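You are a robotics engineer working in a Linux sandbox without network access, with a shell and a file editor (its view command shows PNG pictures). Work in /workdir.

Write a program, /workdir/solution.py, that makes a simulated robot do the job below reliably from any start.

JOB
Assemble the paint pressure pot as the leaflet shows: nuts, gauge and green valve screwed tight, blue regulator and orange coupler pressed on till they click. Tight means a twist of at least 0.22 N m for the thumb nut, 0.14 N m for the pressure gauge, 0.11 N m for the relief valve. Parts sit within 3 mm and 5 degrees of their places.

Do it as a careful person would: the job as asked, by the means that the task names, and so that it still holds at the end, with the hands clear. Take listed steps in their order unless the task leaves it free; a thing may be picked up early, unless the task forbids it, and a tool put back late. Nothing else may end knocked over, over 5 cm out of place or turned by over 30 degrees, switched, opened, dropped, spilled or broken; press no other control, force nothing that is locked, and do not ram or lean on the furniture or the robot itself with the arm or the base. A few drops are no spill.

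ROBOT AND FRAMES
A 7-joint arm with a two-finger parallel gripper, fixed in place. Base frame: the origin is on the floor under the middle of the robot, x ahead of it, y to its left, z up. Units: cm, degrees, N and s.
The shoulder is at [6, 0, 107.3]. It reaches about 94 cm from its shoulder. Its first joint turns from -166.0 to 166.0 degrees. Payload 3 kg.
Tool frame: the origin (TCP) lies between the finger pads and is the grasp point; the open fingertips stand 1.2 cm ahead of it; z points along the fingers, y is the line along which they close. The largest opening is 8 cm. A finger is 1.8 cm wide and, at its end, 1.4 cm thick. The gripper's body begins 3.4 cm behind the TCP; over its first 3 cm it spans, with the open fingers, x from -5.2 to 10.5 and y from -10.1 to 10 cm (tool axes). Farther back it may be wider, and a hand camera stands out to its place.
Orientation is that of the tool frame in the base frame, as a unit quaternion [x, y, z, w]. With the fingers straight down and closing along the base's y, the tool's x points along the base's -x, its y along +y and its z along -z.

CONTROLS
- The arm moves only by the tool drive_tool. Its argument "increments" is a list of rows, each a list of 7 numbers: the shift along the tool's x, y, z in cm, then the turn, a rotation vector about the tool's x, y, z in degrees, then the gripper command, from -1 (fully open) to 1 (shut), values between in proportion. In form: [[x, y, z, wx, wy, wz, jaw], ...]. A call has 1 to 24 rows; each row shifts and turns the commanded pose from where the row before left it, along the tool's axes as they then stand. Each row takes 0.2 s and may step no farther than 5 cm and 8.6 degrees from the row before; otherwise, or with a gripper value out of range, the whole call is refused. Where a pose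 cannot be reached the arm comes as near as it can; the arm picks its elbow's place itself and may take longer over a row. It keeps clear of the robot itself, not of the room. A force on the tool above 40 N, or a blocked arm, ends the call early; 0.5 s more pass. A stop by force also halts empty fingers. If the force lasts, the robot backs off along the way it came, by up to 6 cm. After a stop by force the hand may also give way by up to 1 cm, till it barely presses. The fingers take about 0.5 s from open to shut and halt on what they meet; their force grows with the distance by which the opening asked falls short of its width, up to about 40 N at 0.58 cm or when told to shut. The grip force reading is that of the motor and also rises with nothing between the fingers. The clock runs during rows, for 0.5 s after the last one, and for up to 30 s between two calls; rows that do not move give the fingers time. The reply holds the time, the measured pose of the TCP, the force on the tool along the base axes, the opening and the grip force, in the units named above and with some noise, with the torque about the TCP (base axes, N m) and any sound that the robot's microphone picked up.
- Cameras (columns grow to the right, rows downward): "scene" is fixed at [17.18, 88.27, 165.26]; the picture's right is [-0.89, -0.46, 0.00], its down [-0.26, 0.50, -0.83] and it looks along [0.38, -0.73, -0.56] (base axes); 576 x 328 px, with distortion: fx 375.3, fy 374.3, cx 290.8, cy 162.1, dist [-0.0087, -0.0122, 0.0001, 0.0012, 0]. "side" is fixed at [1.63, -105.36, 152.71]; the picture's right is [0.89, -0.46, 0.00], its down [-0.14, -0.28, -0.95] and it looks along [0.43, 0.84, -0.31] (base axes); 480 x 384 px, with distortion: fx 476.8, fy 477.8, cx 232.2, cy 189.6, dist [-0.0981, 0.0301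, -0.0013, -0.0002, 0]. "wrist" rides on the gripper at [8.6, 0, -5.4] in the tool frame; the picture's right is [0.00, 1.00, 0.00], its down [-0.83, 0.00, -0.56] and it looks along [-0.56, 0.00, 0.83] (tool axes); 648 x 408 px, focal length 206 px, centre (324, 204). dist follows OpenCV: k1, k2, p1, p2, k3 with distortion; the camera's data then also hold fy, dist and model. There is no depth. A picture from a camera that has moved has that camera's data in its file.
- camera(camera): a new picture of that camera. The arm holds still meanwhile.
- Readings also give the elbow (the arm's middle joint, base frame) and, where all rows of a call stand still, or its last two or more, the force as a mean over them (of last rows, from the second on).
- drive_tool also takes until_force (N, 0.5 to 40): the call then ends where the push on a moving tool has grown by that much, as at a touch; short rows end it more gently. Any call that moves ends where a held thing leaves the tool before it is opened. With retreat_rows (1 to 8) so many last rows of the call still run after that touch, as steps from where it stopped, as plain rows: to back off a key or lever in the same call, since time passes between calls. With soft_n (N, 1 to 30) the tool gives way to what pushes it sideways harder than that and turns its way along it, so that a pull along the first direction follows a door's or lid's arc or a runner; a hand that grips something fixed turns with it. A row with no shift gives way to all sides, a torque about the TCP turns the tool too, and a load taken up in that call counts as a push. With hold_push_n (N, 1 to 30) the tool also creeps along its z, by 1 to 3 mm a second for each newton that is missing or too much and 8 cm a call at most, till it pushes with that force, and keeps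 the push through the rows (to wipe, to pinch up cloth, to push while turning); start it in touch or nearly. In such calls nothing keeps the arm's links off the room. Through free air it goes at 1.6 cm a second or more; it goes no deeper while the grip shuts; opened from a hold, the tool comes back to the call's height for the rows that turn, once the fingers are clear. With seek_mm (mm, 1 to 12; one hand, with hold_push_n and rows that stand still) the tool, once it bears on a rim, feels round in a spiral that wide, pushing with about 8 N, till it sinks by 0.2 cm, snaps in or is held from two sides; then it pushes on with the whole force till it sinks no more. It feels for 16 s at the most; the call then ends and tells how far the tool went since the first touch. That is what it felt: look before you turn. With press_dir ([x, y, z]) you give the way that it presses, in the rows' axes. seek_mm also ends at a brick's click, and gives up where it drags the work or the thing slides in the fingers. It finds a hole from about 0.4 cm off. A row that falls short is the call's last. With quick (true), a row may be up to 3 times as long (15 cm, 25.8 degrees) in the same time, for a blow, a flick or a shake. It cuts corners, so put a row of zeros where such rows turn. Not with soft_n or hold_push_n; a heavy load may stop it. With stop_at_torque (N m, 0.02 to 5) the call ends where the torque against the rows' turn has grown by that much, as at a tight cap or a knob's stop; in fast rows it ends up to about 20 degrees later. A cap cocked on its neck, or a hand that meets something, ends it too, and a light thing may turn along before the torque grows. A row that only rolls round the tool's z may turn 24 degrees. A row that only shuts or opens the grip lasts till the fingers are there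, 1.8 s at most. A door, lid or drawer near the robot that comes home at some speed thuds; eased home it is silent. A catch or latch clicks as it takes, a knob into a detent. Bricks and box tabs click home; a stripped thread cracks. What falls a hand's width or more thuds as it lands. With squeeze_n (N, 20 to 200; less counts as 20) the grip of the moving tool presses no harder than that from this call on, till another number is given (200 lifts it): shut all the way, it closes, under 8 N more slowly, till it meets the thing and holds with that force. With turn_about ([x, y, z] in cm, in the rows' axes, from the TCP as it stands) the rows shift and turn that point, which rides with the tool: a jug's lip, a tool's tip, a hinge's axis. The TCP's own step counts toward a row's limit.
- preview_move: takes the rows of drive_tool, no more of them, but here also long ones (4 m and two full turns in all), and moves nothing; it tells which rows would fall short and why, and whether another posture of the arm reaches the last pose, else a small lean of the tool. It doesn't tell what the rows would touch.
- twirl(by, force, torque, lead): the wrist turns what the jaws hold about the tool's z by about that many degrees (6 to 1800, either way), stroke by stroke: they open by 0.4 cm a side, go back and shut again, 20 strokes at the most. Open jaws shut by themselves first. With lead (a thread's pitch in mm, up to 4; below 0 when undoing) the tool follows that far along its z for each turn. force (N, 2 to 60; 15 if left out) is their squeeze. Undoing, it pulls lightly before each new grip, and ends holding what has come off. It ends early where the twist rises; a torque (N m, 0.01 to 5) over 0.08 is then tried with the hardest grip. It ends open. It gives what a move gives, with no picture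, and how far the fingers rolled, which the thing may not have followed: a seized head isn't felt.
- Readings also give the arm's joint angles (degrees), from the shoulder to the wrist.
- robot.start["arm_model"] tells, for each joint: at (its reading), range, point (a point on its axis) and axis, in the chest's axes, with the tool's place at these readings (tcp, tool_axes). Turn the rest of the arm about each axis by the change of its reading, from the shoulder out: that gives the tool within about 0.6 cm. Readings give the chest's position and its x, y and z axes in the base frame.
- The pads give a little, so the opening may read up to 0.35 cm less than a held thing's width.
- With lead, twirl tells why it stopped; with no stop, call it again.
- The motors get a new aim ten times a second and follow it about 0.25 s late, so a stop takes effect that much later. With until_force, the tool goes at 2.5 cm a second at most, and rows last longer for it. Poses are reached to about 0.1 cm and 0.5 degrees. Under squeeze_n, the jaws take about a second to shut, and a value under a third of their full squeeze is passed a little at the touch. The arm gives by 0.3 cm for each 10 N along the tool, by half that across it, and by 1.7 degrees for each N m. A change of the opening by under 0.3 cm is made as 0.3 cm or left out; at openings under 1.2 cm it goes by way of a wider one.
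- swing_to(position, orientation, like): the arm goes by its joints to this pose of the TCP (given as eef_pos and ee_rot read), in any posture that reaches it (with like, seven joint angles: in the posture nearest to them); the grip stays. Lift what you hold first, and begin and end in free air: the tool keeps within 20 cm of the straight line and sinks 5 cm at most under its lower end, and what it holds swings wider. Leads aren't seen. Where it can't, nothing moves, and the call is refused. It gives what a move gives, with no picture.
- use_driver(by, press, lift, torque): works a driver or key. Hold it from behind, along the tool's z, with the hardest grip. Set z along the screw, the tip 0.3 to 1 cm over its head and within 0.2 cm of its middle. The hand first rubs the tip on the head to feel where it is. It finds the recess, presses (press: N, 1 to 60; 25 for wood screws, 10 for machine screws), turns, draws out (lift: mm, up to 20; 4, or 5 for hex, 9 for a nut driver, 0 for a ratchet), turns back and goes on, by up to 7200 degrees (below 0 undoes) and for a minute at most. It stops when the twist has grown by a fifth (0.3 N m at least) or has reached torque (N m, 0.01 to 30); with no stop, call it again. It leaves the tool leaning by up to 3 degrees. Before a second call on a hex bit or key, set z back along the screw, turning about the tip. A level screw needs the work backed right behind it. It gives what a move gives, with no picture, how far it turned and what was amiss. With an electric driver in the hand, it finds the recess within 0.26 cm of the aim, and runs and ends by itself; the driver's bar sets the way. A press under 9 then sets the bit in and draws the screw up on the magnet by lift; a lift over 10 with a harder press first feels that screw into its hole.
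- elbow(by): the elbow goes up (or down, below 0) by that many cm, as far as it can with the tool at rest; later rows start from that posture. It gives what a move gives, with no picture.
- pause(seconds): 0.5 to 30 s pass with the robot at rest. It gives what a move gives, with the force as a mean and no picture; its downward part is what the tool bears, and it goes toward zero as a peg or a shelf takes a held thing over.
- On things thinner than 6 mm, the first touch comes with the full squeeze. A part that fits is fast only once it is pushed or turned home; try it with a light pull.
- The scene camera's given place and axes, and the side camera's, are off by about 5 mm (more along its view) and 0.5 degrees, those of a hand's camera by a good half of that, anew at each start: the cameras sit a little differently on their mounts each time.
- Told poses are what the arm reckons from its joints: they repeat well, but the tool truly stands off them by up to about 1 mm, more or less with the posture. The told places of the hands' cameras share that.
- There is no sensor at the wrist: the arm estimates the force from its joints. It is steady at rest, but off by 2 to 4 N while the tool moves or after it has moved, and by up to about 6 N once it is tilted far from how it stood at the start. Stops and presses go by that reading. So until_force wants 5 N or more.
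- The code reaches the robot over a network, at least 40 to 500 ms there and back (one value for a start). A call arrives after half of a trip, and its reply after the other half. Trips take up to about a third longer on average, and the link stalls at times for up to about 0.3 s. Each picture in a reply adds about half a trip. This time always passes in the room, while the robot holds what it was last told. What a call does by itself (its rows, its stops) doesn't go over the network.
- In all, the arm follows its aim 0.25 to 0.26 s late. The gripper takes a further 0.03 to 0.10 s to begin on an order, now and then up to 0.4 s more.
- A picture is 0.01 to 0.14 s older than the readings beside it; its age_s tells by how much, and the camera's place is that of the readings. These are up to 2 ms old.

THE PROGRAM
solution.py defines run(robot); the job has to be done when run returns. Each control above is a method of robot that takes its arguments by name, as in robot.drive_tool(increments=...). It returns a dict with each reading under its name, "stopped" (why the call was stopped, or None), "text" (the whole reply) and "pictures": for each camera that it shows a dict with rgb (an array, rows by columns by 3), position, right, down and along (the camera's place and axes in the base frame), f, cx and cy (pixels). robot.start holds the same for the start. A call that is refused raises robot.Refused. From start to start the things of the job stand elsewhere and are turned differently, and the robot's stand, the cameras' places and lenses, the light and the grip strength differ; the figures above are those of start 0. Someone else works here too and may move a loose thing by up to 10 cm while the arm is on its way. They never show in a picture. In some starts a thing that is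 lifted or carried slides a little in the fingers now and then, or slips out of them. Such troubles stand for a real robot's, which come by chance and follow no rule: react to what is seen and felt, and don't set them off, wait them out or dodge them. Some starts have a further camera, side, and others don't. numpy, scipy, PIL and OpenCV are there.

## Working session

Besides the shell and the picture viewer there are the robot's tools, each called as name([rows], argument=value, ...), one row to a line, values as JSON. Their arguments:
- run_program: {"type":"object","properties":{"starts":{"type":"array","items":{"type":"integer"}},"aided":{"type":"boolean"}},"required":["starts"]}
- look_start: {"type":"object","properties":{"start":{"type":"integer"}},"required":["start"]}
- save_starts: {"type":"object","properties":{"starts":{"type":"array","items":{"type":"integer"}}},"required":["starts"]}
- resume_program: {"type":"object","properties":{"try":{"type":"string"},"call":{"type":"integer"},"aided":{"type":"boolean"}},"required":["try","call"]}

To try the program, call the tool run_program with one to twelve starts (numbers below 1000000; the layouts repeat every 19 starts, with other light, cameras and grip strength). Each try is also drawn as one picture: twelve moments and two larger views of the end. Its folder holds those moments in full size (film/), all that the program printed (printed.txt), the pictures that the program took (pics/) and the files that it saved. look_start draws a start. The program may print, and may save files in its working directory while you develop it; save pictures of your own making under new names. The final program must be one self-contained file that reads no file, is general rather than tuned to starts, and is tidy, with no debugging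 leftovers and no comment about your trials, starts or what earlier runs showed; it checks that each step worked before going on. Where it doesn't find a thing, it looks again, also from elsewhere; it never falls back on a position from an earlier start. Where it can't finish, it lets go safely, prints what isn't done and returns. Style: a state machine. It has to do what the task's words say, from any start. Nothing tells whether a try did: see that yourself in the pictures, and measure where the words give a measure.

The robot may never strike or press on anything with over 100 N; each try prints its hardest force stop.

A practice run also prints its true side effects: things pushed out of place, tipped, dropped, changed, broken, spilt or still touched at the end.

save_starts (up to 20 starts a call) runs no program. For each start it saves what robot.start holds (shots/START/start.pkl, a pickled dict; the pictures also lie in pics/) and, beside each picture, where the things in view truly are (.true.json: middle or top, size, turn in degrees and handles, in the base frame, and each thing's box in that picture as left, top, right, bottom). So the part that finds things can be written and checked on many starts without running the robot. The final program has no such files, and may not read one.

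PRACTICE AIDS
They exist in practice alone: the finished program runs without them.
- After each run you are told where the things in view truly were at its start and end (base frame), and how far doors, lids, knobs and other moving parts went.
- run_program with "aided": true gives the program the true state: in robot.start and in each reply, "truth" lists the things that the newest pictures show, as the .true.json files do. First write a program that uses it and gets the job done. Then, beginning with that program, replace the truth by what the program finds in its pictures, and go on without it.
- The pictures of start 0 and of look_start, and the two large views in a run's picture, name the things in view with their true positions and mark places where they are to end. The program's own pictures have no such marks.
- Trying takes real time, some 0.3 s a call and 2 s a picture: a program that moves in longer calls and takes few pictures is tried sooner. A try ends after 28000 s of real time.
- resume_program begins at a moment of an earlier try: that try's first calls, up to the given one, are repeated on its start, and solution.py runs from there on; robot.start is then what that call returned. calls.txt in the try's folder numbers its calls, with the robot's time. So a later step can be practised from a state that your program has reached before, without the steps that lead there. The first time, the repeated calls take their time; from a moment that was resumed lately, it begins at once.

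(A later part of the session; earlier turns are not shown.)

```bash
cd /workdir; cat src/10_geometry* src/20_shapes*
```

```text
"""Assemble the paint pressure pot, guided by the wrist camera and by touch.

Every part is modelled as a few coloured cylinders. Those models are fitted to the edges in the
pictures (on the board, in the hand and on the pot) and also keep the hand clear of obstacles.
Units are cm, degrees and N; a pose is a 4 x 4 matrix.
"""
import itertools
import math
from collections import Counter, namedtuple
from dataclasses import dataclass
from enum import Enum, auto

import cv2
import numpy as np
from scipy.spatial.transform import Rotation

UP = np.array([0.0, 0.0, 1.0])
DOWN = np.diag([-1.0, 1.0, -1.0])   # tool axes with the fingers straight down


# ---------------------------------------------------------------- poses

def rotation(vector):
    """Rotation matrix for a rotation vector in degrees."""
    return cv2.Rodrigues(np.radians(np.asarray(vector, float)))[0]


def rotation_vector(matrix):
    return Rotation.from_matrix(matrix).as_rotvec(degrees=True)


def pose(position=(0, 0, 0), axes=None):
    result = np.eye(4)
    result[:3, 3] = position
    if axes is not None:
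        result[:3, :3] = axes
    return result


def spin(angle):
    return rotation((0, 0, angle))


def inverse(frame):
    return pose(-frame[:3, 3] @ frame[:3, :3], frame[:3, :3].T)


def carried(frame, points):
    """Points given in a frame, in the coordinates of that frame's parent."""
    return np.asarray(points, float) @ frame[:3, :3].T + frame[:3, 3]


def shifted(frame, shift):
    return pose(frame[:3, 3] + shift, frame[:3, :3])


def polar(radius, angle, height=0.0):
    return np.array([radius * math.cos(math.radians(angle)), radius * math.sin(math.radians(angle)), height])


def bearing(vector):
    return math.degrees(math.atan2(vector[1], vector[0]))


def downward(position, yaw, lean=0.0):
    """A tool pose with the fingers down, but for a lean away from the camera's side."""
    return pose(position, spin(yaw) @ rotation((0, -lean, 0)) @ DOWN)


def unit(vector):
    return vector / (np.linalg.norm(vector) + 1e-12)


def tilt(frame):
    return math.degrees(math.acos(np.clip(frame[2, 2], -1, 1)))


def levelled(frame):
    return pose(frame[:3, 3], spin(bearing((frame[0, 0] + frame[1, 1], frame[1, 0] - frame[0, 1]))))


def wrapped(angle, period=360.0):
    return (angle + period / 2) % period - period / 2


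def apart(first, second):
    """Level distance between two poses."""
    return float(np.linalg.norm(first[:2, 3] - second[:2, 3]))


# ---------------------------------------------------------------- shapes

RED, ORANGE, BRASS, GREEN, BLUE, BLACK, STEEL, WHITE, SHADE = range(9)
MIRROR = 9      # takes on the colour of its surroundings
UNKNOWN = -1    # hides what is behind it, but is not looked for


def solid(colour, radius, low, high, bore=0.0, at=(0, 0)):
    return [(at[0], at[1], radius, bore, low, high, colour)]


def circle_of(angles, distance, colour, radius, low, high):
    return sum((solid(colour, radius, low, high, at=polar(distance, angle)) for angle in angles), [])


class Shape:
    """A body made of cylinders and tubes that stand along its own z axis."""

    def __init__(self, solids):
        self.solids = list(solids)
        table = np.array(self.solids, float)
        self.centre, self.radius, self.bore = table[:, :2], table[:, 2], table[:, 3]
        self.low, self.high, self.colour = table[:, 4], table[:, 5], table[:, 6].astype(int)
        self.extent = (np.linalg.norm(self.centre, axis=1) + self.radius).max()
        self.large = self.extent > 4
        self.height = self.high.max()
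        self.middle = UP * (self.height + self.low.min()) / 2
        self.size = math.hypot(self.extent, self.height - self.middle[2])   # radius of a ball round it

    def cast(self, eye, rays):
        """For each ray from the eye, how far it goes till it meets a solid, and which one that is."""
        start = eye[:2] - self.centre
        square = np.maximum((rays[:, :2] ** 2).sum(1), 1e-12)[:, None]
        nearest = -(rays[:, :2] @ start.T) / square
        miss = (start ** 2).sum(1) / square - nearest ** 2
        outer, inner = self.radius ** 2 / square - miss, self.bore ** 2 / square - miss
        chord, hole = np.sqrt(np.maximum(outer, 0)), np.sqrt(np.maximum(inner, 0))
        climb = np.where(np.abs(rays[:, 2:]) < 1e-9, 1e-9, rays[:, 2:])
        at_low, at_high = (self.low - eye[2]) / climb, (self.high - eye[2]) / climb
        enter = np.maximum(np.minimum(at_low, at_high), nearest - chord)
        enter = np.where(np.abs(enter - nearest) < hole, nearest + hole, enter)
        leave = np.minimum(np.maximum(at_low, at_high), nearest + chord)
        depth = np.where((outer > 0) & (enter < leave) & (enter > 0), enter, np.inf)
        index = depth.argmin(1)
        return depth[np.arange(len(rays)), index], index

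    def contour(self, eye, spacing):
        """Points and tangents on the rims and on the sides as seen from the eye, with their solids."""
        pieces = []
        for index, (x, y, outer, bore, low, high, colour) in enumerate(self.solids):
            if colour == UNKNOWN:
                continue
            for radius in (outer, bore) if bore else (outer,):
                count = int(np.clip(2 * math.pi * radius / spacing, 10, 110))
                angles = np.arange(count) * 2 * math.pi / count
                cos, sin, zero = np.cos(angles), np.sin(angles), np.zeros(count)
                for height in (low, high) if high - low > 0.03 else (high,):
                    pieces.append([x + radius * cos, y + radius * sin, zero + height, -sin, cos, zero, zero + index])
            distance = math.hypot(eye[0] - x, eye[1] - y)
            count = min(int((high - low) / spacing), 24)
            if distance > outer and count:
                heights, zero = low + (np.arange(count) + 0.5) / count * (high - low), np.zeros(count)
                for side in (-1, 1):
                    angle = math.atan2(eye[1] - y, eye[0] - x) + side * math.acos(outer / distance)
                    pieces.append([zero + x + outer * math.cos(angle), zero + y + outer * math.sin(angle),
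                                   heights, zero, zero, zero + 1, zero + index])
        table = np.hstack(pieces).T
        return table[:, :3], table[:, 3:6], table[:, 6].astype(int)

    def distance(self, points):
        """How far each point is from the body; below zero inside it."""
        radial = np.linalg.norm(points[:, None, :2] - self.centre, axis=2)
        across = np.maximum(radial - self.radius, np.where(self.bore > 0, self.bore - radial, -np.inf))
        along = np.maximum(self.low - points[:, 2:], points[:, 2:] - self.high)
        outside = np.hypot(np.maximum(across, 0), np.maximum(along, 0))
        return (outside + np.minimum(np.maximum(across, along), 0))[:, self.colour != SHADE].min(1)

    def marks(self):
        """For each colour that stands out, how wide it is and where its middle lies."""
        for colour in set(self.colour) - {MIRROR, STEEL, SHADE, UNKNOWN}:
            own = self.colour == colour
            bulk = (self.radius ** 2 * (self.high - self.low))[own]
            yield colour, self.radius[own].max(), UP * np.average((self.low + self.high)[own] / 2, weights=bulk)

    def lowest(self, frame):
        """The height of the body's lowest point at a pose; its foot counts, though the edge is rounded."""
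        return min(carried(frame, self.skin())[:, 2].min(), frame[2, 3])

    def core(self):
        """Points well inside the outline, however the body is seen."""
        return self.skin() * (0.6, 0.6, 1)

    def skin(self, spacing=1.5):
        """Points spread over the outside of the body."""
        points = []
        for x, y, radius, _, low, high, _ in self.solids:
            for height in np.linspace(low, high, 2 + int((high - low) / spacing)):
                points += [polar(radius, angle, height) + (x, y, 0)
                           for angle in np.linspace(0, 360, 6 + int(2 * math.pi * radius / spacing), endpoint=False)]
        return np.array(points)


class Box:
    """A block between two corners; it only serves as an obstacle."""

    def __init__(self, low, high):
        self.middle, self.half = np.add(high, low) / 2, np.subtract(high, low) / 2

    def distance(self, points):
        beyond = np.abs(points - self.middle) - self.half
        return np.linalg.norm(np.maximum(beyond, 0), axis=1) + np.minimum(beyond.max(1), 0)


# The pot's frame lies in the middle of its flange, with x away from the red pin.
# A part's frame lies in the middle of its foot.
STUDS, PIN, STUD_CIRCLE = (0, 120, 240), 180, 8.1
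GREEN_PORT, WHITE_PORT, BLUE_PORT, PORT_CIRCLE = 180, 60, 300, 4.7
POT_HEIGHT, LID_SEAT = 9.2, 0.6
FLANGE_COLOUR = np.array([153.0, 142.0, 135.5])

POT = Shape(solid(STEEL, 9.55, -0.1, 0, bore=5.56) + solid(SHADE, 5.56, -0.02, -0.01)
            + solid(UNKNOWN, 9.54, -1.0, -0.1) + solid(UNKNOWN, 6.5, -8.0, -1.0) + solid(UNKNOWN, 8.0, -POT_HEIGHT, -8.0)
            + circle_of(STUDS, STUD_CIRCLE, UNKNOWN, 0.4, 0, 2.8) + circle_of([PIN], STUD_CIRCLE, RED, 0.28, 0, 1.7))
GASKET = Shape(solid(RED, 7.53, 0, 0.6, bore=5.88))
LINER = Shape(solid(WHITE, 5.46, 7.5, 9.38, bore=5.0) + solid(SHADE, 5.25, 9.38, 9.39)
              + solid(WHITE, 5.35, 6.0, 7.5, bore=5.0)
              + sum((solid(WHITE, 5.03 + 0.08 * k, 1.5 * k, 1.5 * (k + 1)) for k in range(4)), []))
CLOSED_LID = Shape(solid(STEEL, 9.59, 0.7, 0.8) + solid(UNKNOWN, 9.58, 0, 0.7) + solid(UNKNOWN, 6.3, 0.8, 2.3)
                   + solid(UNKNOWN, 1.55, 2.3, 4.6) + solid(SHADE, 0.62, 4.6, 4.61)
                   + circle_of([PIN], STUD_CIRCLE, RED, 0.88, 0.8, 0.82)
                   + circle_of([GREEN_PORT], PORT_CIRCLE, GREEN, 1.1, 2.3, 2.54)
                   + circle_of([BLUE_PORT], PORT_CIRCLE, BLUE, 1.08, 2.3, 2.54)
                   + circle_of([WHITE_PORT], PORT_CIRCLE, UNKNOWN, 1.1, 2.3, 2.54)
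                   + circle_of([GREEN_PORT, WHITE_PORT], PORT_CIRCLE, UNKNOWN, 0.32, 2.54, 3.4)
                   + circle_of([BLUE_PORT], PORT_CIRCLE, UNKNOWN, 0.5, 2.54, 3.7))
LID = Shape(CLOSED_LID.solids + circle_of(STUDS, STUD_CIRCLE, SHADE, 0.44, 0.8, 0.81))
WASHER = Shape(solid(BRASS, 1.07, 0.09, 0.38))
NUT = Shape(solid(BLACK, 1.38, 1.46, 2.65) + circle_of(range(0, 360, 72), 1.1, BLACK, 0.56, 1.46, 2.65)
            + solid(BLACK, 0.97, 0.06, 1.46))
VALVE = Shape(solid(GREEN, 1.21, 2.75, 3.88) + solid(BRASS, 0.72, 0, 1.0) + solid(BRASS, 0.61, 1.0, 2.75))
GAUGE = Shape(solid(WHITE, 1.76, 4.4, 4.42) + solid(UNKNOWN, 1.8, 4.15, 4.4) + solid(MIRROR, 2.0, 2.92, 4.15)
              + solid(BRASS, 0.83, 0, 1.15) + solid(BRASS, 0.6, 1.15, 2.92))
TUBE = Shape(solid(BRASS, 1.05, 11.92, 13.25) + solid(BRASS, 0.33, 13.25, 14.3) + solid(MIRROR, 0.55, 0, 11.92))
COUPLER = Shape(solid(ORANGE, 1.0, 0.07, 1.93) + solid(STEEL, 0.32, 1.93, 3.6))
REGULATOR = Shape(solid(BLUE, 1.39, 3.36, 5.02) + solid(BLUE, 1.1, 5.02, 5.3) + solid(BLACK, 1.58, 1.55, 3.36)
                  + solid(BRASS, 1.06, 0.04, 1.55))

# The board's frame lies on its top, under the pot. The leaflet leans back behind the pot.
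BOARD_AREA, BENCH_DEPTH = ((-14, -43), (33, 43)), 5.6
FURNITURE = ((Box((*BOARD_AREA[0], -BENCH_DEPTH), (*BOARD_AREA[1], 0)), pose()),
             (Box((-150, -150, -100), (150, 150, -BENCH_DEPTH)), pose()),
             (Box((13, -21, 0), (33, 21, 4.4)), pose()),
             (Box((0, -21, 0), (15, 21, 36)), pose((13.5, 0, 4.4), rotation((0, 35.5, 0)))))


# ---------------------------------------------------------------- the kit and the leaflet's steps

PLAY = 1.4      # by how much the jaws open wider than what they take

Thread = namedtuple('Thread', 'turns pitch stroke torque')
Stand = namedtuple('Stand', 'height boxes')


@dataclass(frozen=True, eq=False)
class Kind:
    """How a kind of part looks, is held and goes in."""
    name: str
    shape: Shape
    grip: float             # height of the TCP over the part's foot
    width: float            # between the jaws
    squeeze: float
    entry: float            # height over its seat at which it meets its counterpart
    rest: float = 0.0       # height at which it stops until it is turned or pressed
    wall: float = 0.0       # rings and cups are held by the wall, this far from their axis
    period: float = 0.0     # angle after which it looks the same again; 0 if it is round
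    lying: float = 90.0     # its tilt when it lies on its side
    steady: float = 90.0    # tilt from which it rocks back on its foot
    stand: Stand = Stand(0.0, ())
    thread: Thread = None
    clicks: bool = False

    @property
    def opening(self):
        return self.width + PLAY

    @property
    def keyed(self):
        return self.period == 360

    @property
    def large(self):
        return self.shape.large

    @property
    def topples(self):
        return self.steady < 90

    @property
    def flat_topped(self):
        return self.shape.radius[self.shape.high.argmax()] > 0.9

    @property
    def lift(self):
        """How far it has to go straight up to be free of its stand."""
        return max([4.0] + [box.middle[2] + box.half[2] + 1.2 for box in self.stand.boxes])

    def turnings(self, frame):
        """Poses from which a fit has to start if the part's turn is unknown."""
        angles = (0, self.period / 3, -self.period / 3) if self.period and not self.keyed else (0,)
        return [frame @ pose(axes=spin(angle)) for angle in angles]


RAILS = Stand(0.8, [Box((x - 0.4, -8, -0.8), (x + 0.4, 8, 0)) for x in (-3.8, 3.8)])
PEDESTAL = Stand(0.7, [Box((-0.5, -0.5, -0.7), (0.5, 0.5, 0))])
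PEG = Stand(0.0, [Box((-0.2, -0.2, 0), (0.2, 0.2, 0.6))])
BLOCK = Stand(0.0, [Box((-1.4, -1.4, 0), (1.4, 1.4, 4.5))])

KINDS = {kind.name: kind for kind in (
    Kind('lid', LID, 4.1, 3.05, 200, 2.2, period=360),
    Kind('gasket', GASKET, 0.9, 1.6, 25, 2.8, wall=6.7, stand=RAILS),
    Kind('liner', LINER, 9.0, 0.5, 20, 8.2, wall=5.2, lying=87, steady=35),
    Kind('regulator', REGULATOR, 4.65, 2.9, 200, 1.1, 0.1, steady=15, stand=PEG, clicks=True),
    Kind('gauge', GAUGE, 4.2, 3.95, 30, 0.9, 0.4, steady=10, stand=PEG, thread=Thread(3, 0.1, 288, 0.28)),
    Kind('valve', VALVE, 3.8, 2.45, 30, 0.72, 0.3, lying=80, steady=11, stand=PEG, thread=Thread(3, 0.1, 270, 0.23)),
    Kind('coupler', COUPLER, 1.7, 1.95, 200, 1.0, 0.1, steady=30, stand=PEG, clicks=True),
    Kind('tube', TUBE, 13.25, 2.15, 200, 11.8, lying=88, steady=3, stand=BLOCK),
    Kind('nut', NUT, 2.7, 3.1, 30, 1.0, 0.72, period=72, steady=22, thread=Thread(6, 0.125, 288, 0.38)),
    Kind('washer', WASHER, 0.9, 2.1, 200, 1.4, stand=PEDESTAL))}


@dataclass(frozen=True, eq=False)
class Step:
    title: str
    kind: Kind
    place: np.ndarray       # of the part's foot, in the pot's frame


STEPS = [Step(title, KINDS[name], np.asarray(place, float)) for title, name, place in (
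    ('gasket on the flange', 'gasket', (0, 0, 0)),
    ('liner into the pot', 'liner', (0, 0, -7.6)),
    ('lid on, red hole over the pin', 'lid', (0, 0, LID_SEAT)),
    *((f'washer {n} on its stud', 'washer', polar(STUD_CIRCLE, angle, 1.4)) for n, angle in enumerate(STUDS, 1)),
    *((f'thumb nut {n} screwed tight', 'nut', polar(STUD_CIRCLE, angle, 1.8)) for n, angle in enumerate(STUDS, 1)),
    ('green relief valve screwed tight', 'valve', polar(PORT_CIRCLE, GREEN_PORT, 3.2)),
    ('pressure gauge screwed tight', 'gauge', polar(PORT_CIRCLE, WHITE_PORT, 3.2)),
    ('pickup tube through the lid', 'tube', (0, 0, -6.6)),
    ('orange coupler clicked on', 'coupler', (0, 0, 6.8)),
    ('blue regulator clicked on', 'regulator', polar(PORT_CIRCLE, BLUE_PORT, 3.2)))]
```

```bash
cd /workdir; cat src/30_vision*
```

```text
# ---------------------------------------------------------------- the hand's own shape

def lattice(xs, ys, zs):
    return [(x, y, z) for x in xs for y in ys for z in zs]


def finger_points(gap, side):
    """Points on one finger in the tool frame, from its tip to the gripper's body."""
    points = []
    for z, inner, outer, half in ((1.2, 0, 1.4, 0.9), (0.3, 0, 1.4, 0.9), (-0.7, 0, 1.5, 0.9),
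                                  (-2.0, 0.4, 1.9, 1.1), (-3.4, 0.8, 2.3, 1.3)):
        points += lattice(np.linspace(-half, half, 4), side * (gap / 2 + np.linspace(inner, outer, 3)), [z])
    return np.array(points)


HAND_COLOUR = np.array([182.0, 182.0, 187.0])
HAND_BODY = np.array(
    lattice((-2, 0, 2), np.linspace(-10.1, 10.1, 13), (-3.4, -6.5)) + lattice((-2, 2), (-10.1, 10.1), (-9,))
    + lattice((-5.2, -3.5), (-1.5, 0, 1.5), (-4.5, -8)) + lattice((4, 6), (-1.5, 1.5), (-7,))
    + lattice((7.5, 9.3, 11.1), (-1.8, 0, 1.8), (-4.4, -8))
    + [polar(5.5, angle, z) for angle in range(0, 360, 30) for z in (-11, -16, -22)])


# ---------------------------------------------------------------- pictures

def ramp(value, low, high):
    return np.clip((value - low) / (high - low), 0, 1)


def likeness(rgb, colour):
    """How much each pixel looks like one of the named colours, from 0 to 1."""
    hue, sat, value = cv2.split(cv2.cvtColor(np.maximum(rgb, 1), cv2.COLOR_RGB2HSV))

    def near(centre, inner, outer):
        return ramp(np.abs(wrapped(hue - centre)), outer, inner)

    if colour == RED:
        return ramp(sat, 0.38, 0.52) * near(5, 9, 14)
    if colour == ORANGE:
        return ramp(sat, 0.45, 0.6) * near(23, 6, 10)
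    if colour == BRASS:
        return ramp(sat + 0.02 * np.clip(hue - 32, 0, 18), 0.45, 0.62) * near(42, 14, 20)
    if colour == GREEN:
        return ramp(sat, 0.18, 0.35) * near(125, 30, 55)
    if colour == BLUE:
        return ramp(sat, 0.25, 0.42) * near(221, 15, 30)
    if colour == BLACK:
        return ramp(value, 95, 55) * ramp(sat * value, 28, 14)
    if colour == STEEL:
        return ramp(sat, 0.33, 0.15) * ramp(value, 55, 90)
    if colour == WHITE:
        return 0.5 * ramp(sat, 0.33, 0.15) * ramp(value, 40, 70) + 0.5 * ramp(rgb[..., 2], 90, 200)
    if colour == SHADE:
        return -1.6 * np.log(rgb[..., 2].clip(5) / 255)
    return np.zeros_like(value)


class Camera:
    """What is learnt about the wrist camera: its seat on the hand and its colour cast."""

    def __init__(self):
        self.pairs = []                 # poses of tool and camera that were told together
        self.offset = np.zeros(3)       # by which the camera's told places differ from the arm's, in the base frame
        self.mount = np.eye(4)          # told pose in the tool frame
        self.correction = np.eye(4)     # true pose, from the told one
        self.gains = np.ones(3, np.float32)

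    def learn(self, tool, told):
        self.pairs.append((tool, told))
        slopes = np.vstack([np.hstack([np.eye(3), tool[:3, :3]]) for tool, _ in self.pairs])
        gaps = np.concatenate([told[:3, 3] - tool[:3, 3] for tool, told in self.pairs])
        solution = np.linalg.solve(slopes.T @ slopes + np.diag([0.05, 0.05, 1, 0, 0, 0]), slopes.T @ gaps)
        turns = Rotation.from_matrix([tool[:3, :3].T @ told[:3, :3] for tool, told in self.pairs])
        self.offset, self.mount = solution[:3], pose(solution[3:], turns.mean().as_matrix())

    def balance(self, seen, true):
        """Correct later pictures so that a colour that was seen comes out as it truly is."""
        gains = self.gains * true / np.maximum(seen, 1)
        level = gains.mean()
        self.gains = (np.clip(gains / level, 0.7, 1.4) * np.clip(level, 0.7, 1.4)).astype(np.float32)


Edges = namedtuple('Edges', 'points normals pixels weights solids')


class Sight:
    """One picture of the wrist camera."""

    def __init__(self, camera, picture, tool, gap):
        axes = np.array([picture['right'], picture['down'], picture['along']], float).T
        self.told = pose(picture['position'], Rotation.from_matrix(axes).as_matrix())
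        camera.learn(tool, self.told)
        self.camera, self.gap = camera, gap
        self.tool = shifted(self.told, -camera.offset) @ inverse(camera.mount)
        self.focal = picture['f']
        self.middle = np.array([picture['cx'], picture['cy']]) - 0.5
        self.rgb = cv2.GaussianBlur(np.asarray(picture['rgb'], np.float32) * camera.gains, (0, 0), 0.7)
        self.size = np.array(self.rgb.shape[1::-1])
        self.fingers = np.zeros(self.rgb.shape[:2], np.uint8)
        for side in (-1, 1):
            corners = self.project(carried(self.tool, finger_points(gap, side)))
            cv2.fillConvexPoly(self.fingers, cv2.convexHull(corners.round().astype(np.int32)), 1)
        self.fingers = cv2.dilate(self.fingers, np.ones((9, 9), np.uint8))
        self.last_row = self.project(carried(self.tool, [(2, 0, -3.4)]))[0, 1] - 12

    @property
    def frame(self):
        return shifted(self.told, -self.camera.offset) @ self.camera.correction

    @property
    def ahead(self):
        """The x and y of a place a little way in front of the camera."""
        return (self.frame[:3, 3] + polar(8, bearing(self.frame[:3, 2])))[:2]

    def project(self, points):
        local = carried(inverse(self.frame), points)
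        return local[..., :2] / np.maximum(local[..., 2:], 1e-3) * self.focal + self.middle

    def rays(self, pixels):
        local = np.column_stack([(pixels - self.middle) / self.focal, np.ones(len(pixels))])
        return local / np.linalg.norm(local, axis=1)[:, None] @ self.frame[:3, :3].T

    def sample(self, pixels):
        pixels = pixels.astype(np.float32)
        return cv2.remap(self.rgb, pixels[..., 0], pixels[..., 1], cv2.INTER_CUBIC, borderMode=cv2.BORDER_REPLICATE)

    def hand_colour(self):
        return np.median(self.rgb[-6:, self.size[0] // 3:2 * self.size[0] // 3].reshape(-1, 3), 0)

    def flange_colours(self, pot):
        points = carried(pot, [polar(radius, angle) for radius in (6.3, 7, 9) for angle in range(5, 360, 10)])
        return self.sample(self.project(points)[None])[0][self.shows(points)]

    def shows(self, points):
        """Which points are inside the picture and not behind the hand."""
        pixels = self.project(points)
        inside = ((pixels > 3) & (pixels < self.size - 4)).all(-1) & (pixels[..., 1] < self.last_row)
        index = np.clip(pixels, 0, self.size - 1).astype(int)
        local = carried(inverse(self.tool), points)
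        in_front = (np.abs(local[..., 1]) < self.gap / 2 + 0.15) | (local[..., 0] > 1.4)
        return inside & (in_front | (self.fingers[index[..., 1], index[..., 0]] == 0))

    def sees(self, points, bodies):
        """Which points are in plain view."""
        depth = self.scan(bodies, self.project(points))[0]
        return self.shows(points) & (depth > self.range(points) - 0.5)

    def range(self, points):
        return np.linalg.norm(points - self.frame[:3, 3], axis=-1)

    def plan(self, centre, half, step):
        """The picture laid on a level plane round a point: colours, what is seen, and the grid's points."""
        ticks = np.arange(-half, half + step / 2, step)
        grid = np.stack(np.broadcast_arrays(centre[0] + ticks[:, None], centre[1] + ticks, centre[2]), -1)
        return self.sample(self.project(grid)), self.shows(grid), grid

    def scan(self, bodies, pixels):
        """Depth and colour of the nearest of the modelled bodies at each pixel."""
        eye, rays = self.frame[:3, 3], self.rays(pixels)
        depth, colour = np.full(len(rays), np.inf), np.full(len(rays), UNKNOWN)
        for shape, frame in bodies:
            offset = carried(frame, shape.middle) - eye
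            near = np.flatnonzero(offset @ offset - (rays @ offset) ** 2 < shape.size ** 2)
            if len(near):
                far, index = shape.cast(carried(inverse(frame), eye), rays[near] @ frame[:3, :3])
                colour[near] = np.where(far < depth[near], shape.colour[index], colour[near])
                depth[near] = np.minimum(far, depth[near])
        return depth, colour

    def outline(self, shape, frame, others):
        """Where the shape should show a change of colour: points, image normals and the colours on both sides."""
        eye = self.frame[:3, 3]
        local, tangents, solids = shape.contour(carried(inverse(frame), eye), 3 * self.range(frame[:3, 3]) / self.focal)
        keep = self.shows(carried(frame, local))
        local, tangents, solids = local[keep], tangents[keep], solids[keep]
        points, own = carried(frame, local), shape.colour[solids]
        pixels = self.project(points)
        normals = (self.project(carried(frame, local + 0.01 * tangents)) - pixels) @ [[0, -1], [1, 0]]
        normals /= np.linalg.norm(normals, axis=1)[:, None] + 1e-12
        bodies = [(shape, frame), *others]
        (depth_a, side_a), (depth_b, side_b) = (self.scan(bodies, pixels + way * 0.4 * normals) for way in (-1, 1))
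        lead = self.range(points)
        own_depth = np.where(side_a == own, depth_a, depth_b)
        keep = (((side_a == own) != (side_b == own)) & (np.minimum(depth_a, depth_b) > lead - 0.7)
                & (own_depth < lead + 0.7))
        normals[side_b == own] *= -1
        return points[keep], normals[keep], own[keep], np.where(side_a == own, side_b, side_a)[keep], solids[keep]

    def edges(self, shape, frame, others, span):
        """Search up to span pixels to both sides of the outline for the change of colour it calls for."""
        points, normals, own, other, solids = self.outline(shape, frame, others)
        pixels, weights = self.project(points), np.zeros(len(points))
        offsets = np.arange(-span - 2, span + 2.1, 0.5)
        for inner, outer in set(zip(own, other)):
            rows = np.flatnonzero((own == inner) & (other == outer))
            profile = self.sample(pixels[rows, None] + offsets[:, None] * normals[rows, None])
            match = -likeness(profile, SHADE) if outer == SHADE else likeness(profile, inner)
            slope = np.linalg.norm(profile[:, 4:-2] - profile[:, 2:-4], axis=2)
            step = np.clip(match[:, :-6] - match[:, 6:], 0, 1) if inner != MIRROR else 0.25 + 0 * slope
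            merit = step * slope * (1 - 0.5 * (offsets[3:-3] / (span + 1)) ** 2)
            line, peak = np.arange(len(rows)), merit[:, 1:-1].argmax(1) + 1
            before, top, after = (slope[line, peak + k] for k in (-1, 0, 1))
            nudge = np.clip(0.25 * (after - before) / np.maximum(2 * top - before - after, 1e-3), -0.5, 0.5)
            pixels[rows] += (offsets[peak + 3] + nudge)[:, None] * normals[rows]
            weights[rows] = ramp(step[line, peak], 0.12, 0.4) * (top > 3)
        return Edges(points, normals, pixels, weights, solids)


Fit = namedtuple('Fit', 'frame support count')


def fit(sights, shape, frame, leeway, others=(), spans=(8, 4, 2), about=None, camera_leeway=(0,) * 6):
    """Move a shape till its outline lies on the edges in the sights.

    leeway tells how far it may be off: along and round the axes of the pose `about`. The support
    is the share of the visible outline that has an edge on it, count the length of that outline.
    """
    about = pose(carried(frame, shape.middle)) if about is None else about
    camera, leeway = sights[0].camera, np.array([*leeway, *camera_leeway], float)
    start, start_correction, change = frame, camera.correction, np.zeros(12)
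    support = count = 0
    for span in spans:
        found = [(sight, sight.edges(shape, frame, others, span)) for sight in sights]
        found = [(sight, edges, carried(inverse(frame), edges.points)) for sight, edges in found]
        weights = np.concatenate([edges.weights for _, edges, _ in found])
        telling = np.concatenate([shape.colour[edges.solids] != MIRROR for _, edges, _ in found])
        count = int(telling.sum())
        if weights[telling].sum() < 5:
            return Fit(frame, 0.0, count)
        for _ in range(4):
            errors, slopes = (np.concatenate(part) for part in zip(*(
                edge_errors(sight, edges, carried(frame, local), about) for sight, edges, local in found)))
            trust = weights / (1 + (errors / (0.3 * span)) ** 2) ** 2 * min(1, 25 * len(sights) / count) / 0.3 ** 2
            slopes = slopes * leeway
            change -= np.linalg.solve(slopes.T @ (trust[:, None] * slopes) + np.eye(12), slopes.T @ (trust * errors) + change)
            moves = change * leeway
            frame = about @ pose(moves[:3], rotation(moves[3:6])) @ inverse(about) @ start
            camera.correction = start_correction @ pose(moves[6:9], rotation(moves[9:]))
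        slack = max(1.3, 0.1 * sights[0].focal / sights[0].range(carried(frame, shape.middle)))
        support = float(np.mean(((weights > 0.2) & (np.abs(errors) < slack))[telling]))
    return Fit(frame, support, count)


def edge_errors(sight, edges, points, about):
    """Distances in pixels from the outline to its edges, and how moves of body and camera change them."""
    eye = sight.frame
    local = carried(inverse(eye), points)
    errors = ((sight.project(points) - edges.pixels) * edges.normals).sum(1)
    pull = np.column_stack([edges.normals, -(edges.normals * local[:, :2]).sum(1) / local[:, 2]])
    pull *= sight.focal / local[:, 2:]
    along = pull @ eye[:3, :3].T @ about[:3, :3]
    lever = carried(inverse(about), points)
    return errors, np.hstack([along, np.radians(np.cross(lever, along)), -pull, -np.radians(np.cross(local, pull))])


def best_of(fits):
    return max(fits, key=lambda found: found.support, default=Fit(None, 0.0, 0))


def peaks(score, grid, least, spacing, count):
    places = []
    while len(places) < count and score.max() > least:
        places.append(grid[np.unravel_index(score.argmax(), score.shape)])
        score[np.linalg.norm(grid - places[-1], axis=2) < spacing] = 0
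    return places


def spots(sight, centre, half, colour, radii, count):
    """The places on a level plane round the centre where a ring of this colour stands out most."""
    inner, outer = radii
    step = max(outer / 9, 0.2)
    colours, seen, grid = sight.plan(centre, half, step)
    seen = seen.astype(np.float32)
    match = likeness(colours, colour).astype(np.float32) * seen
    reach = int(1.5 * outer / step)
    radius = np.hypot(*np.mgrid[-reach:reach + 1, -reach:reach + 1]) * step

    def mean(low, high):
        kernel = ((radius >= low) & (radius <= high)).astype(np.float32)
        total, share = (cv2.filter2D(image, -1, kernel / kernel.sum(), borderType=cv2.BORDER_CONSTANT)
                        for image in (match, seen))
        return total / np.maximum(share, 0.6)

    score = mean(inner, outer) - mean(1.12 * outer, 1.5 * outer) - (0.5 * mean(0, 0.8 * inner) if inner else 0)
    return peaks(score, grid, 0.2, 1.5 * outer, count)


def towards_red(sights, centre):
    """The pose at the centre whose x axis points away from the red mark on the circle of studs."""
    angles = np.arange(0, 360, 2)
    points = centre + [[polar(STUD_CIRCLE + shift, angle) for angle in angles] for shift in (-0.3, 0, 0.3, 0.6)]
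    redness = sum((likeness(sight.sample(sight.project(points)), RED) * sight.shows(points)).sum(0) for sight in sights)
    redness = sum(np.roll(redness, shift) * (4 - abs(shift)) for shift in range(-3, 4))
    return pose(centre, spin(angles[redness.argmax()] - PIN))


def rings(sight, centre, half, radii, count):
    """The places on a level plane round the centre where circular edges of these radii stand out most."""
    step = 0.35
    colours, seen, grid = sight.plan(centre, half, step)
    across, down = (cv2.Sobel(cv2.GaussianBlur(colours, (0, 0), 1.0), -1, *order) / 8 for order in ((1, 0), (0, 1)))
    grain = ((across + 1j * down) ** 2).sum(2)      # the edge's direction, doubled so that its sign drops out
    grain *= seen / (np.abs(grain) + 12)
    reach = int(max(radii) / step) + 3
    rows, columns = np.mgrid[-reach:reach + 1, -reach:reach + 1] * step
    band = sum(np.abs(np.hypot(rows, columns) - radius) < 0.5 for radius in radii)
    kernel = band * np.exp(2j * np.arctan2(rows, columns)) / band.sum()
    score = sum(cv2.filter2D(part(grain).astype(np.float32), -1, part(kernel), borderType=cv2.BORDER_CONSTANT)
                for part in (np.real, np.imag))
    return peaks(score, grid, 0.12, 4.0, count)


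def coverage(sights, shape, points):
    """For each row of points, the share that looks like any of the shape's colours."""
    colours = {STEEL if colour == MIRROR else colour for colour in shape.colour} - {SHADE}
    hits = shown = 0
    for sight in sights:
        rgb, seen = sight.sample(sight.project(points)), sight.shows(points)
        hits = hits + (np.max([likeness(rgb, colour) for colour in colours], 0) * seen).sum(1)
        shown = shown + seen.sum(1)
    return hits / np.maximum(shown, points.shape[1])


def attitudes(sights, kind, level, mark, eye, place):
    """The poses worth trying for a part that has fallen on a level, its mark in line with the eye and the place."""
    skin, core = kind.shape.skin() - mark, kind.shape.core()

    def resting(axes):
        height = level - (skin @ axes[2]).min()
        return pose(eye + (place - eye) * (height - eye[2]) / (place[2] - eye[2]), axes) @ pose(-mark)

    def lying(heading):
        return resting(spin(bearing(heading)) @ rotation((0, kind.lying, 0)) @ spin(kind.period / 2))

    def covered(frames):
        return coverage(sights, kind.shape, np.array([carried(frame, core) for frame in frames]))

    headings = np.array([polar(1, heading) for heading in range(0, 360, 2)])
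    score = covered(map(lying, headings))
    frames = [lying(heading) for heading in peaks(score[None], headings[None], 0.8 * score.max(), 0.45, 12)]
    frames += kind.turnings(resting(np.eye(3))) + kind.turnings(resting(DOWN)) * int(kind.flat_topped)
    return [frame for frame, share in zip(frames, covered(frames)) if share > 0.5]


def search_pot(sight, shape, heights, others=()):
    """The best fit of the open or closed pot's top, at any of the heights."""
    fits, centre = [], sight.frame[:3, 3] + polar(15, bearing(sight.frame[:3, 2]))
    radii = [radius for radius in (shape.radius[0], shape.bore[0]) if radius]
    for height in heights:
        for place in rings(sight, (*centre[:2], height), 45, radii, 3):
            found = fit([sight], shape, pose(place), (2, 2, 2, 0, 0, 0), others, spans=(10, 5))
            if found.support > 0.3:
                frame = shifted(towards_red([sight], found.frame[:3, 3] + 0.8 * UP), -0.8 * UP)
                fits.append(fit([sight], shape, frame, (1, 1, 1, 0, 0, 8), others, spans=(6, 3, 2)))
    return best_of(found for found in fits if found.count > 50)
```

```bash
cd /workdir; cat src/40_world* src/50_arm*
```

```text
# ---------------------------------------------------------------- what is where

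LEAST_SUPPORT = 0.55    # share of an outline that has to be found in a picture


@dataclass(eq=False)
class Part:
    """A part that lies about."""
    kind: Kind
    frame: np.ndarray
    sure: bool = True       # nothing has happened that could have toppled it
    refusals: int = 0       # times that no grip on it was found

    @property
    def middle(self):
        return carried(self.frame, self.kind.shape.middle)

    @property
    def toppled(self):
        return tilt(self.frame) > 20


class World:
    """The pot, the parts on it and the loose ones, as last seen."""

    def __init__(self, pot):
        self.pot = pot
        self.board = shifted(pot, -POT_HEIGHT * UP)
        self.furniture = [(box, self.board @ frame) for box, frame in FURNITURE]
        self.done, self.loose = [], []
        self.blocks = []        # where the tube stood

    @property
    def floor(self):
        return self.board[2, 3]

    def seat(self, step):
        return self.pot @ pose(step.place)

    def landmark(self):
        """The shape by which the pot is followed, and its place on the pot."""
        return (CLOSED_LID, pose(LID_SEAT * UP)) if any(step.kind.keyed for step in self.done) else (POT, pose())

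    def assembly(self):
        return [(POT, self.pot)] + [(step.kind.shape, self.seat(step)) for step in self.done]

    def bodies(self, without=None):
        return self.assembly() + [(part.kind.shape, part.frame) for part in self.loose if part is not without]

    def clearance(self, points, bodies):
        """How far each point is from the furniture and the bodies, counted up to 5 cm."""
        room = np.full(len(points), 5.0)
        for box, frame in self.furniture:
            room = np.minimum(room, box.distance(carried(inverse(frame), points)))
        for shape, frame in bodies:
            local = carried(inverse(frame), points)
            near = np.flatnonzero(np.linalg.norm(local - shape.middle, axis=1) < shape.size + room)
            if len(near):
                room[near] = np.minimum(room[near], shape.distance(local[near]))
        return room

    def on_board(self, point, margin=0.0):
        local = carried(inverse(self.board), point)[:2]
        return bool((local > np.add(BOARD_AREA[0], margin)).all() and (local < np.subtract(BOARD_AREA[1], margin)).all())

    def note_stands(self):
        """Parts that have not been touched yet tell where their stands are."""
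        for part in self.loose:
            if abs(part.frame[2, 3] - self.floor - part.kind.stand.height) < 0.3:
                self.furniture += [(box, pose(part.frame[:3, 3], self.board[:3, :3])) for box in part.kind.stand.boxes]
                if part.kind.stand is BLOCK:
                    self.blocks.append(part.frame[:3, 3])

    def follow_pot(self, sight, held=()):
        """Refit the pot, if enough of it is in view. False if it is no longer there."""
        shape, place = self.landmark()
        others = [body for body in self.bodies() if body[0] not in (POT, LID) or apart(body[1], self.pot) > 1]
        found = fit([sight], shape, self.pot @ place, (0.5, 0.5, 0.03, 0, 0, 1.5), others + list(held), spans=(10, 5, 3, 2))
        if found.count < 60:
            return True
        if found.support >= LEAST_SUPPORT:
            self.pot = found.frame @ inverse(place)
        return found.support >= LEAST_SUPPORT

    def in_view(self, sight, kind, frame, others):
        """Whether a part at this pose would show well enough to be fitted."""
        rim = carried(frame, [polar(kind.shape.radius[0], angle, kind.shape.high[0]) for angle in range(0, 360, 20)])
        distance = sight.range(rim.mean(0))
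        return (distance < min(48, 34 * kind.shape.radius[0]) and sight.frame[2, 3] - rim[0, 2] > 0.4 * distance
                and sight.sees(rim, others).mean() > 0.55)

    def measure(self, sight, kind, frame, others):
        """Fit a part that is at about this pose. Only a close view tells its stand from the bare board."""
        shape, distance = kind.shape, sight.range(frame[:3, 3])
        span = int(np.clip(0.9 * sight.focal / distance, 4, 12))
        lean, turn = 2 * kind.large, min(kind.period / 6, 12)
        standing = tilt(frame) < 10 and -0.6 < frame[2, 3] - self.floor < kind.stand.height + 0.6
        leeway = (1, 1, 0.6 * (standing or kind.large), lean, lean, turn if standing else 6)
        found = best_of(fit([sight], shape, start, leeway, others, (span, span // 2, 2))
                        for start in (kind.turnings(frame) if tilt(frame) < 10 else [frame]))
        if found.support < 0.3 or not standing:
            return found
        believed = (found.frame if distance < 15 * shape.radius[0] else frame)[2, 3] - self.floor
        level = min((0.0, kind.stand.height), key=lambda height: abs(believed - height))
        top = shape.high[0] * UP
        ray = carried(found.frame, top) - sight.frame[:3, 3]
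        foot = sight.frame[:3, 3] + ray * (self.floor + level + top[2] - sight.frame[2, 3]) / ray[2] - top
        resting = pose(foot, levelled(found.frame)[:3, :3])
        resting = fit([sight], shape, resting, (0.5, 0.5, 0, 0, 0, turn), others, (3, 2))
        if found.support > resting.support + 0.15 and self.rests(kind, found.frame, others):
            return found
        return resting

    def update(self, sight, chosen=None):
        """Follow the loose parts that are in view, and look nearby for those that are gone.

        A part that is neither confirmed nor found elsewhere is kept as an obstacle, unless it is the chosen one.
        """
        for part in list(self.loose):
            others = self.bodies(part)
            if self.in_view(sight, part.kind, part.frame, others):
                found = self.measure(sight, part.kind, part.frame, others)
                if found.support >= LEAST_SUPPORT:
                    part.frame = found.frame
                    continue
                self.loose.remove(part)
                if not self.search(sight, part.kind, self.floor) and part is not chosen:
                    self.loose.append(part)

    def search(self, sight, kind, level):
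        """Add the parts of this kind that stand upright at this height, and return them."""
        shape, known = kind.shape, len(self.loose)
        radii = (shape.bore[0] if shape is GASKET else 0, shape.radius[0])
        for place in spots(sight, (*sight.ahead, level + shape.high[0]), 30, shape.colour[0], radii, 8):
            frame = towards_red([sight], place) if kind.keyed else pose(place, self.board[:3, :3])
            frame, others = shifted(frame, -shape.high[0] * UP), self.bodies()
            if (self.on_board(place) == (level >= self.floor) and self.in_view(sight, kind, frame, others)
                    and self.has_room(kind, frame, -1.0)):
                frame, support, _ = self.measure(sight, kind, frame, others)
                if support >= LEAST_SUPPORT + 0.1 and self.has_room(kind, frame) and self.rests(kind, frame, others):
                    self.loose.append(Part(kind, frame))
        return self.loose[known:]

    def search_lost(self, sight, kind, level):
        """Add, as doubtful parts, all that may be one of this kind and rests any way up at this height."""
        for part in self.search(sight, kind, level):
            part.sure = False
        for found in sorted(self.fallen([sight], kind, (*sight.ahead, level), 30), key=lambda found: -found.support):
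            if found.support >= LEAST_SUPPORT and self.has_room(kind, found.frame):
                self.loose.append(Part(kind, found.frame, sure=False))

    def confirm(self, sights, part):
        """Settle from several close views how a doubtful part lies, or drop it."""
        kind, middle = part.kind, part.middle
        self.loose.remove(part)
        sights = [sight for sight in sights if sight.sees(middle[None], self.bodies())[0]] or sights
        lowest = kind.shape.lowest(part.frame)
        level = self.floor if abs(lowest - self.floor) < 1.5 else lowest
        frame, support, _ = best_of([self.settle(sights, kind, part.frame),
                                     *self.fallen(sights, kind, (*middle[:2], level), kind.shape.size + 3)])
        if support >= LEAST_SUPPORT:
            if tilt(frame) < 10 and not kind.large:
                top = pose(kind.shape.high[0] * UP)
                frame = levelled(frame @ top) @ inverse(top)
            self.loose.append(Part(kind, frame, refusals=part.refusals))

    def fallen(self, sights, kind, centre, half):
        """Fits of a part that rests any way up on the level round the centre."""
        fits, bodies, level = [], self.bodies(), centre[2]
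        for sight, (colour, radius, mark) in itertools.product(sights, kind.shape.marks() if kind.topples else ()):
            for place in spots(sight, (*centre[:2], level + radius), half, colour, (0, radius), 8):
                if sight.sees(place[None], bodies)[0] and sight.range(place) < 30 + 3 * radius:
                    fits += [self.settle(sights, kind, frame)
                             for frame in attitudes(sights, kind, level, mark, sight.frame[:3, 3], place)
                             if self.rests(kind, frame, bodies) and self.has_room(kind, frame, -1.0)]
        return fits

    def settle(self, sights, kind, frame):
        """Fit a part in several sights. It has no support where it would float or sink into something."""
        shape, bodies = kind.shape, self.bodies()
        frame = fit(sights, shape, frame, (0.5, 0.5, 0.5, 0, 0, 12), bodies, (7, 4)).frame
        over = shape.lowest(frame) - self.floor
        if abs(over) < 0.6 and not kind.large:
            found = fit(sights, shape, shifted(frame, -over * UP), (0.3, 0.3, 0.03, 0, 0, 6), bodies, (3, 2))
        else:
            found = fit(sights, shape, frame, (0.3, 0.3, 0.3, 5, 5, 6), bodies, (4, 2))
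        covered = coverage(sights, shape, carried(found.frame, shape.core())[None])[0] if tilt(found.frame) > 20 else 1
        possible = self.has_room(kind, found.frame) and self.rests(kind, found.frame, bodies)
        return found._replace(support=found.support * min(1, covered + 0.3) * possible)

    def missing(self):
        """The kinds of which fewer parts are known than are still needed."""
        return Counter(step.kind for step in STEPS[len(self.done):]) - Counter(part.kind for part in self.loose)

    def has_room(self, kind, frame, least=-0.45):
        """Whether a part at this pose would be neither inside something nor a known part over again."""
        shape, bodies = kind.shape, self.bodies()
        taken = any(np.linalg.norm(carried(place, other.middle) - carried(frame, shape.middle))
                    < 1.2 * min(shape.radius[0], other.radius[0])
                    for other, place in bodies if other is shape or not (other.large or shape.large))
        points = carried(frame, np.vstack([shape.skin(), [shape.high[0] * UP]]))
        return not taken and np.percentile(self.clearance(points, bodies), 20) > least

    def rests(self, kind, frame, others):
        """Whether there is something under the part to bear it."""
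        return -1.2 < self.clearance(carried(frame, kind.shape.skin()), others).min() < kind.stand.height + 0.6


# ---------------------------------------------------------------- the arm

class Trouble(Exception):
    """A step did not go as it should."""


class Arm:
    """Turns poses into rows for the robot, and keeps its latest readings."""

    STEP, TURN, ROLL = 4.0, 8.2, 24.0       # the most in one row: shift, turn, and a roll alone
    TOUCH, LIGHT_TOUCH = 7, 5               # forces that stop a move
    SNAG, SHOVE = 13, 32                    # the same, allowing for a part's weight and for the pot's friction
    MOST_SLANT = 56                         # of the tool against the vertical

    def __init__(self, robot):
        self.robot, self.jaw, self.sounds = robot, -1.0, []
        self.read(robot.start)
        model = robot.start['arm_model']
        shoulder, elbow, wrist = (np.array(model['point'][index]) for index in (1, 3, 5))
        along = np.array(model['tool_axes'][2])
        self.shoulder = shoulder + robot.start['chest position']
        self.wrist_back = (model['tcp'] - wrist) @ along
        self.wrist_aside = np.linalg.norm(np.cross(model['tcp'] - wrist, along))
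        self.upper_arm, self.forearm = np.linalg.norm(elbow - shoulder), np.linalg.norm(wrist - elbow)
        self.roll_range = model['range'][6]

    def read(self, reply):
        self.tool = pose(reply['eef_pos'], Rotation.from_quat(reply['ee_rot']).as_matrix())
        self.gap, self.force = reply['finger_gap'], np.array(reply['contact_force'])
        self.roll, self.stopped = reply['joint angles'][6], reply['stopped']
        self.sounds += [line for line in reply['text'].splitlines() if line.startswith('heard')]

    @property
    def empty(self):
        """Whether the jaws have closed on nothing."""
        return self.gap < 0.15

    def azimuth(self, point):
        return bearing(point - self.shoulder)

    def heading(self, tool):
        """The tool's lean as a rotation vector, and its yaw, which does not jump within the wrist's range."""
        axis = np.cross(-UP, tool[:3, 2])
        lean = unit(axis) * math.degrees(math.atan2(np.linalg.norm(axis), -tool[2, 2]))
        middle = self.azimuth(tool[:3, 3]) - np.mean(self.roll_range)
        return lean, middle + wrapped(bearing(rotation(-lean) @ -tool[:3, 0]) - middle)

    def roll_at(self, tool):
        """About where the last joint stands at this pose."""
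        return self.azimuth(tool[:3, 3]) - self.heading(tool)[1]

    def slant(self, tool):
        return 180 - tilt(tool)

    def wrist(self, tool):
        """From the shoulder to the middle of the wrist, at this pose."""
        along = tool[:3, 2]
        back = tool[:3, 3] - self.wrist_back * along - self.shoulder
        return back - self.wrist_aside * unit(back - (back @ along) * along)

    def overreach(self, tool):
        """By how much the pose lies beyond the arm's reach."""
        return np.linalg.norm(self.wrist(tool)) - (self.upper_arm + self.forearm - 1.3)

    def bend(self, tool):
        """About how far the tool is bent against the line from the elbow to the wrist."""
        wrist = self.wrist(tool)
        length = np.linalg.norm(wrist)
        cosine = (self.forearm ** 2 + length ** 2 - self.upper_arm ** 2) / (2 * self.forearm * length)
        return math.degrees(math.acos(unit(wrist) @ tool[:3, 2]) - math.acos(min(cosine, 1)))

    def reaches(self, tool):
        return (self.slant(tool) <= self.MOST_SLANT + 0.5 and -44 <= self.overreach(tool) <= 0
                and -8 <= self.bend(tool) <= 150
                and self.roll_range[0] + 24 <= self.roll_at(tool) <= self.roll_range[1] - 24)

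    def drawn_in(self, tool):
        """The pose, brought toward the shoulder at the same height till it is within reach."""
        inward = polar(-0.5, self.azimuth(tool[:3, 3]))
        for _ in range(80):
            if self.overreach(tool) > 0:
                tool = shifted(tool, inward)
        return tool

    def between(self, start, goal, step):
        """Poses from the start to the goal, one for each row."""
        (lean, yaw), (goal_lean, goal_yaw) = self.heading(start), self.heading(goal)
        shift = goal[:3, 3] - start[:3, 3]
        count = max(1, math.ceil(np.linalg.norm(shift) / step),
                    math.ceil((np.linalg.norm(goal_lean - lean) + abs(goal_yaw - yaw)) / self.TURN))
        return [pose(start[:3, 3] + share * shift,
                     rotation(lean + share * (goal_lean - lean)) @ spin(yaw + share * (goal_yaw - yaw)) @ DOWN)
                for share in np.arange(1, count + 1) / count]

    def drive(self, rows, **options):
        for first in range(0, len(rows), 24):
            chunk = [[*map(float, row), self.jaw] for row in rows[first:first + 24]]
            self.read(self.robot.drive_tool(increments=chunk, **options))
            if self.stopped:
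                break

    def follow(self, poses, step=STEP, **options):
        """Go through the poses, starting from the measured one."""
        path = [self.tool]
        for goal in poses:
            path += self.between(path[-1], goal, step)
        moves = [inverse(before) @ after for before, after in zip(path, path[1:])]
        self.drive([(*move[:3, 3], *rotation_vector(move[:3, :3])) for move in moves], **options)

    def move(self, *poses, step=STEP, **options):
        """Go through free air; anything that stops the tool is trouble."""
        self.follow(poses, step, **options)
        if self.stopped or np.linalg.norm(self.tool[:3, 3] - poses[-1][:3, 3]) > 1.5:
            raise Trouble(self.stopped or 'the arm fell short')

    def feel(self, *poses, step=0.5, force=TOUCH):
        """Go slowly; True if something was touched on the way."""
        self.follow(poses, step, until_force=force)
        return bool(self.stopped)

    def rise(self, height, way=UP):
        if self.feel(self.drawn_in(shifted(self.tool, height * way)), force=self.SNAG):
            raise Trouble(self.stopped)

    def turn(self, angle, **options):
        """Roll round the tool's own axis; above zero it turns a screw in."""
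        count = max(1, math.ceil(abs(angle) / self.ROLL))
        self.drive([(0, 0, 0, 0, 0, angle / count)] * count, **options)

    def open(self, gap):
        self.jaw = float(1 - gap / 4)
        self.drive([(0,) * 6], squeeze_n=200)

    def let_go(self, least=0.0):
        """Open the jaws enough to free whatever they may be pressing on."""
        self.open(float(np.clip(self.gap + PLAY * (self.jaw == 1), least, 8)))

    def wait(self):
        self.drive([(0,) * 6] * 3)

    def shut(self, squeeze):
        self.jaw = 1.0
        self.drive([(0,) * 6], squeeze_n=squeeze)

    def seek(self):
        """Feel round for the hole under what is held."""
        self.drive([(0,) * 6] * 4, hold_push_n=4, seek_mm=3, press_dir=[float(part) for part in -self.tool[2, :3]])

    def twirl(self, angle, thread):
        self.read(self.robot.twirl(by=angle, force=15, torque=thread.torque, lead=10 * thread.pitch))
        self.jaw = float(1 - self.gap / 4)
```

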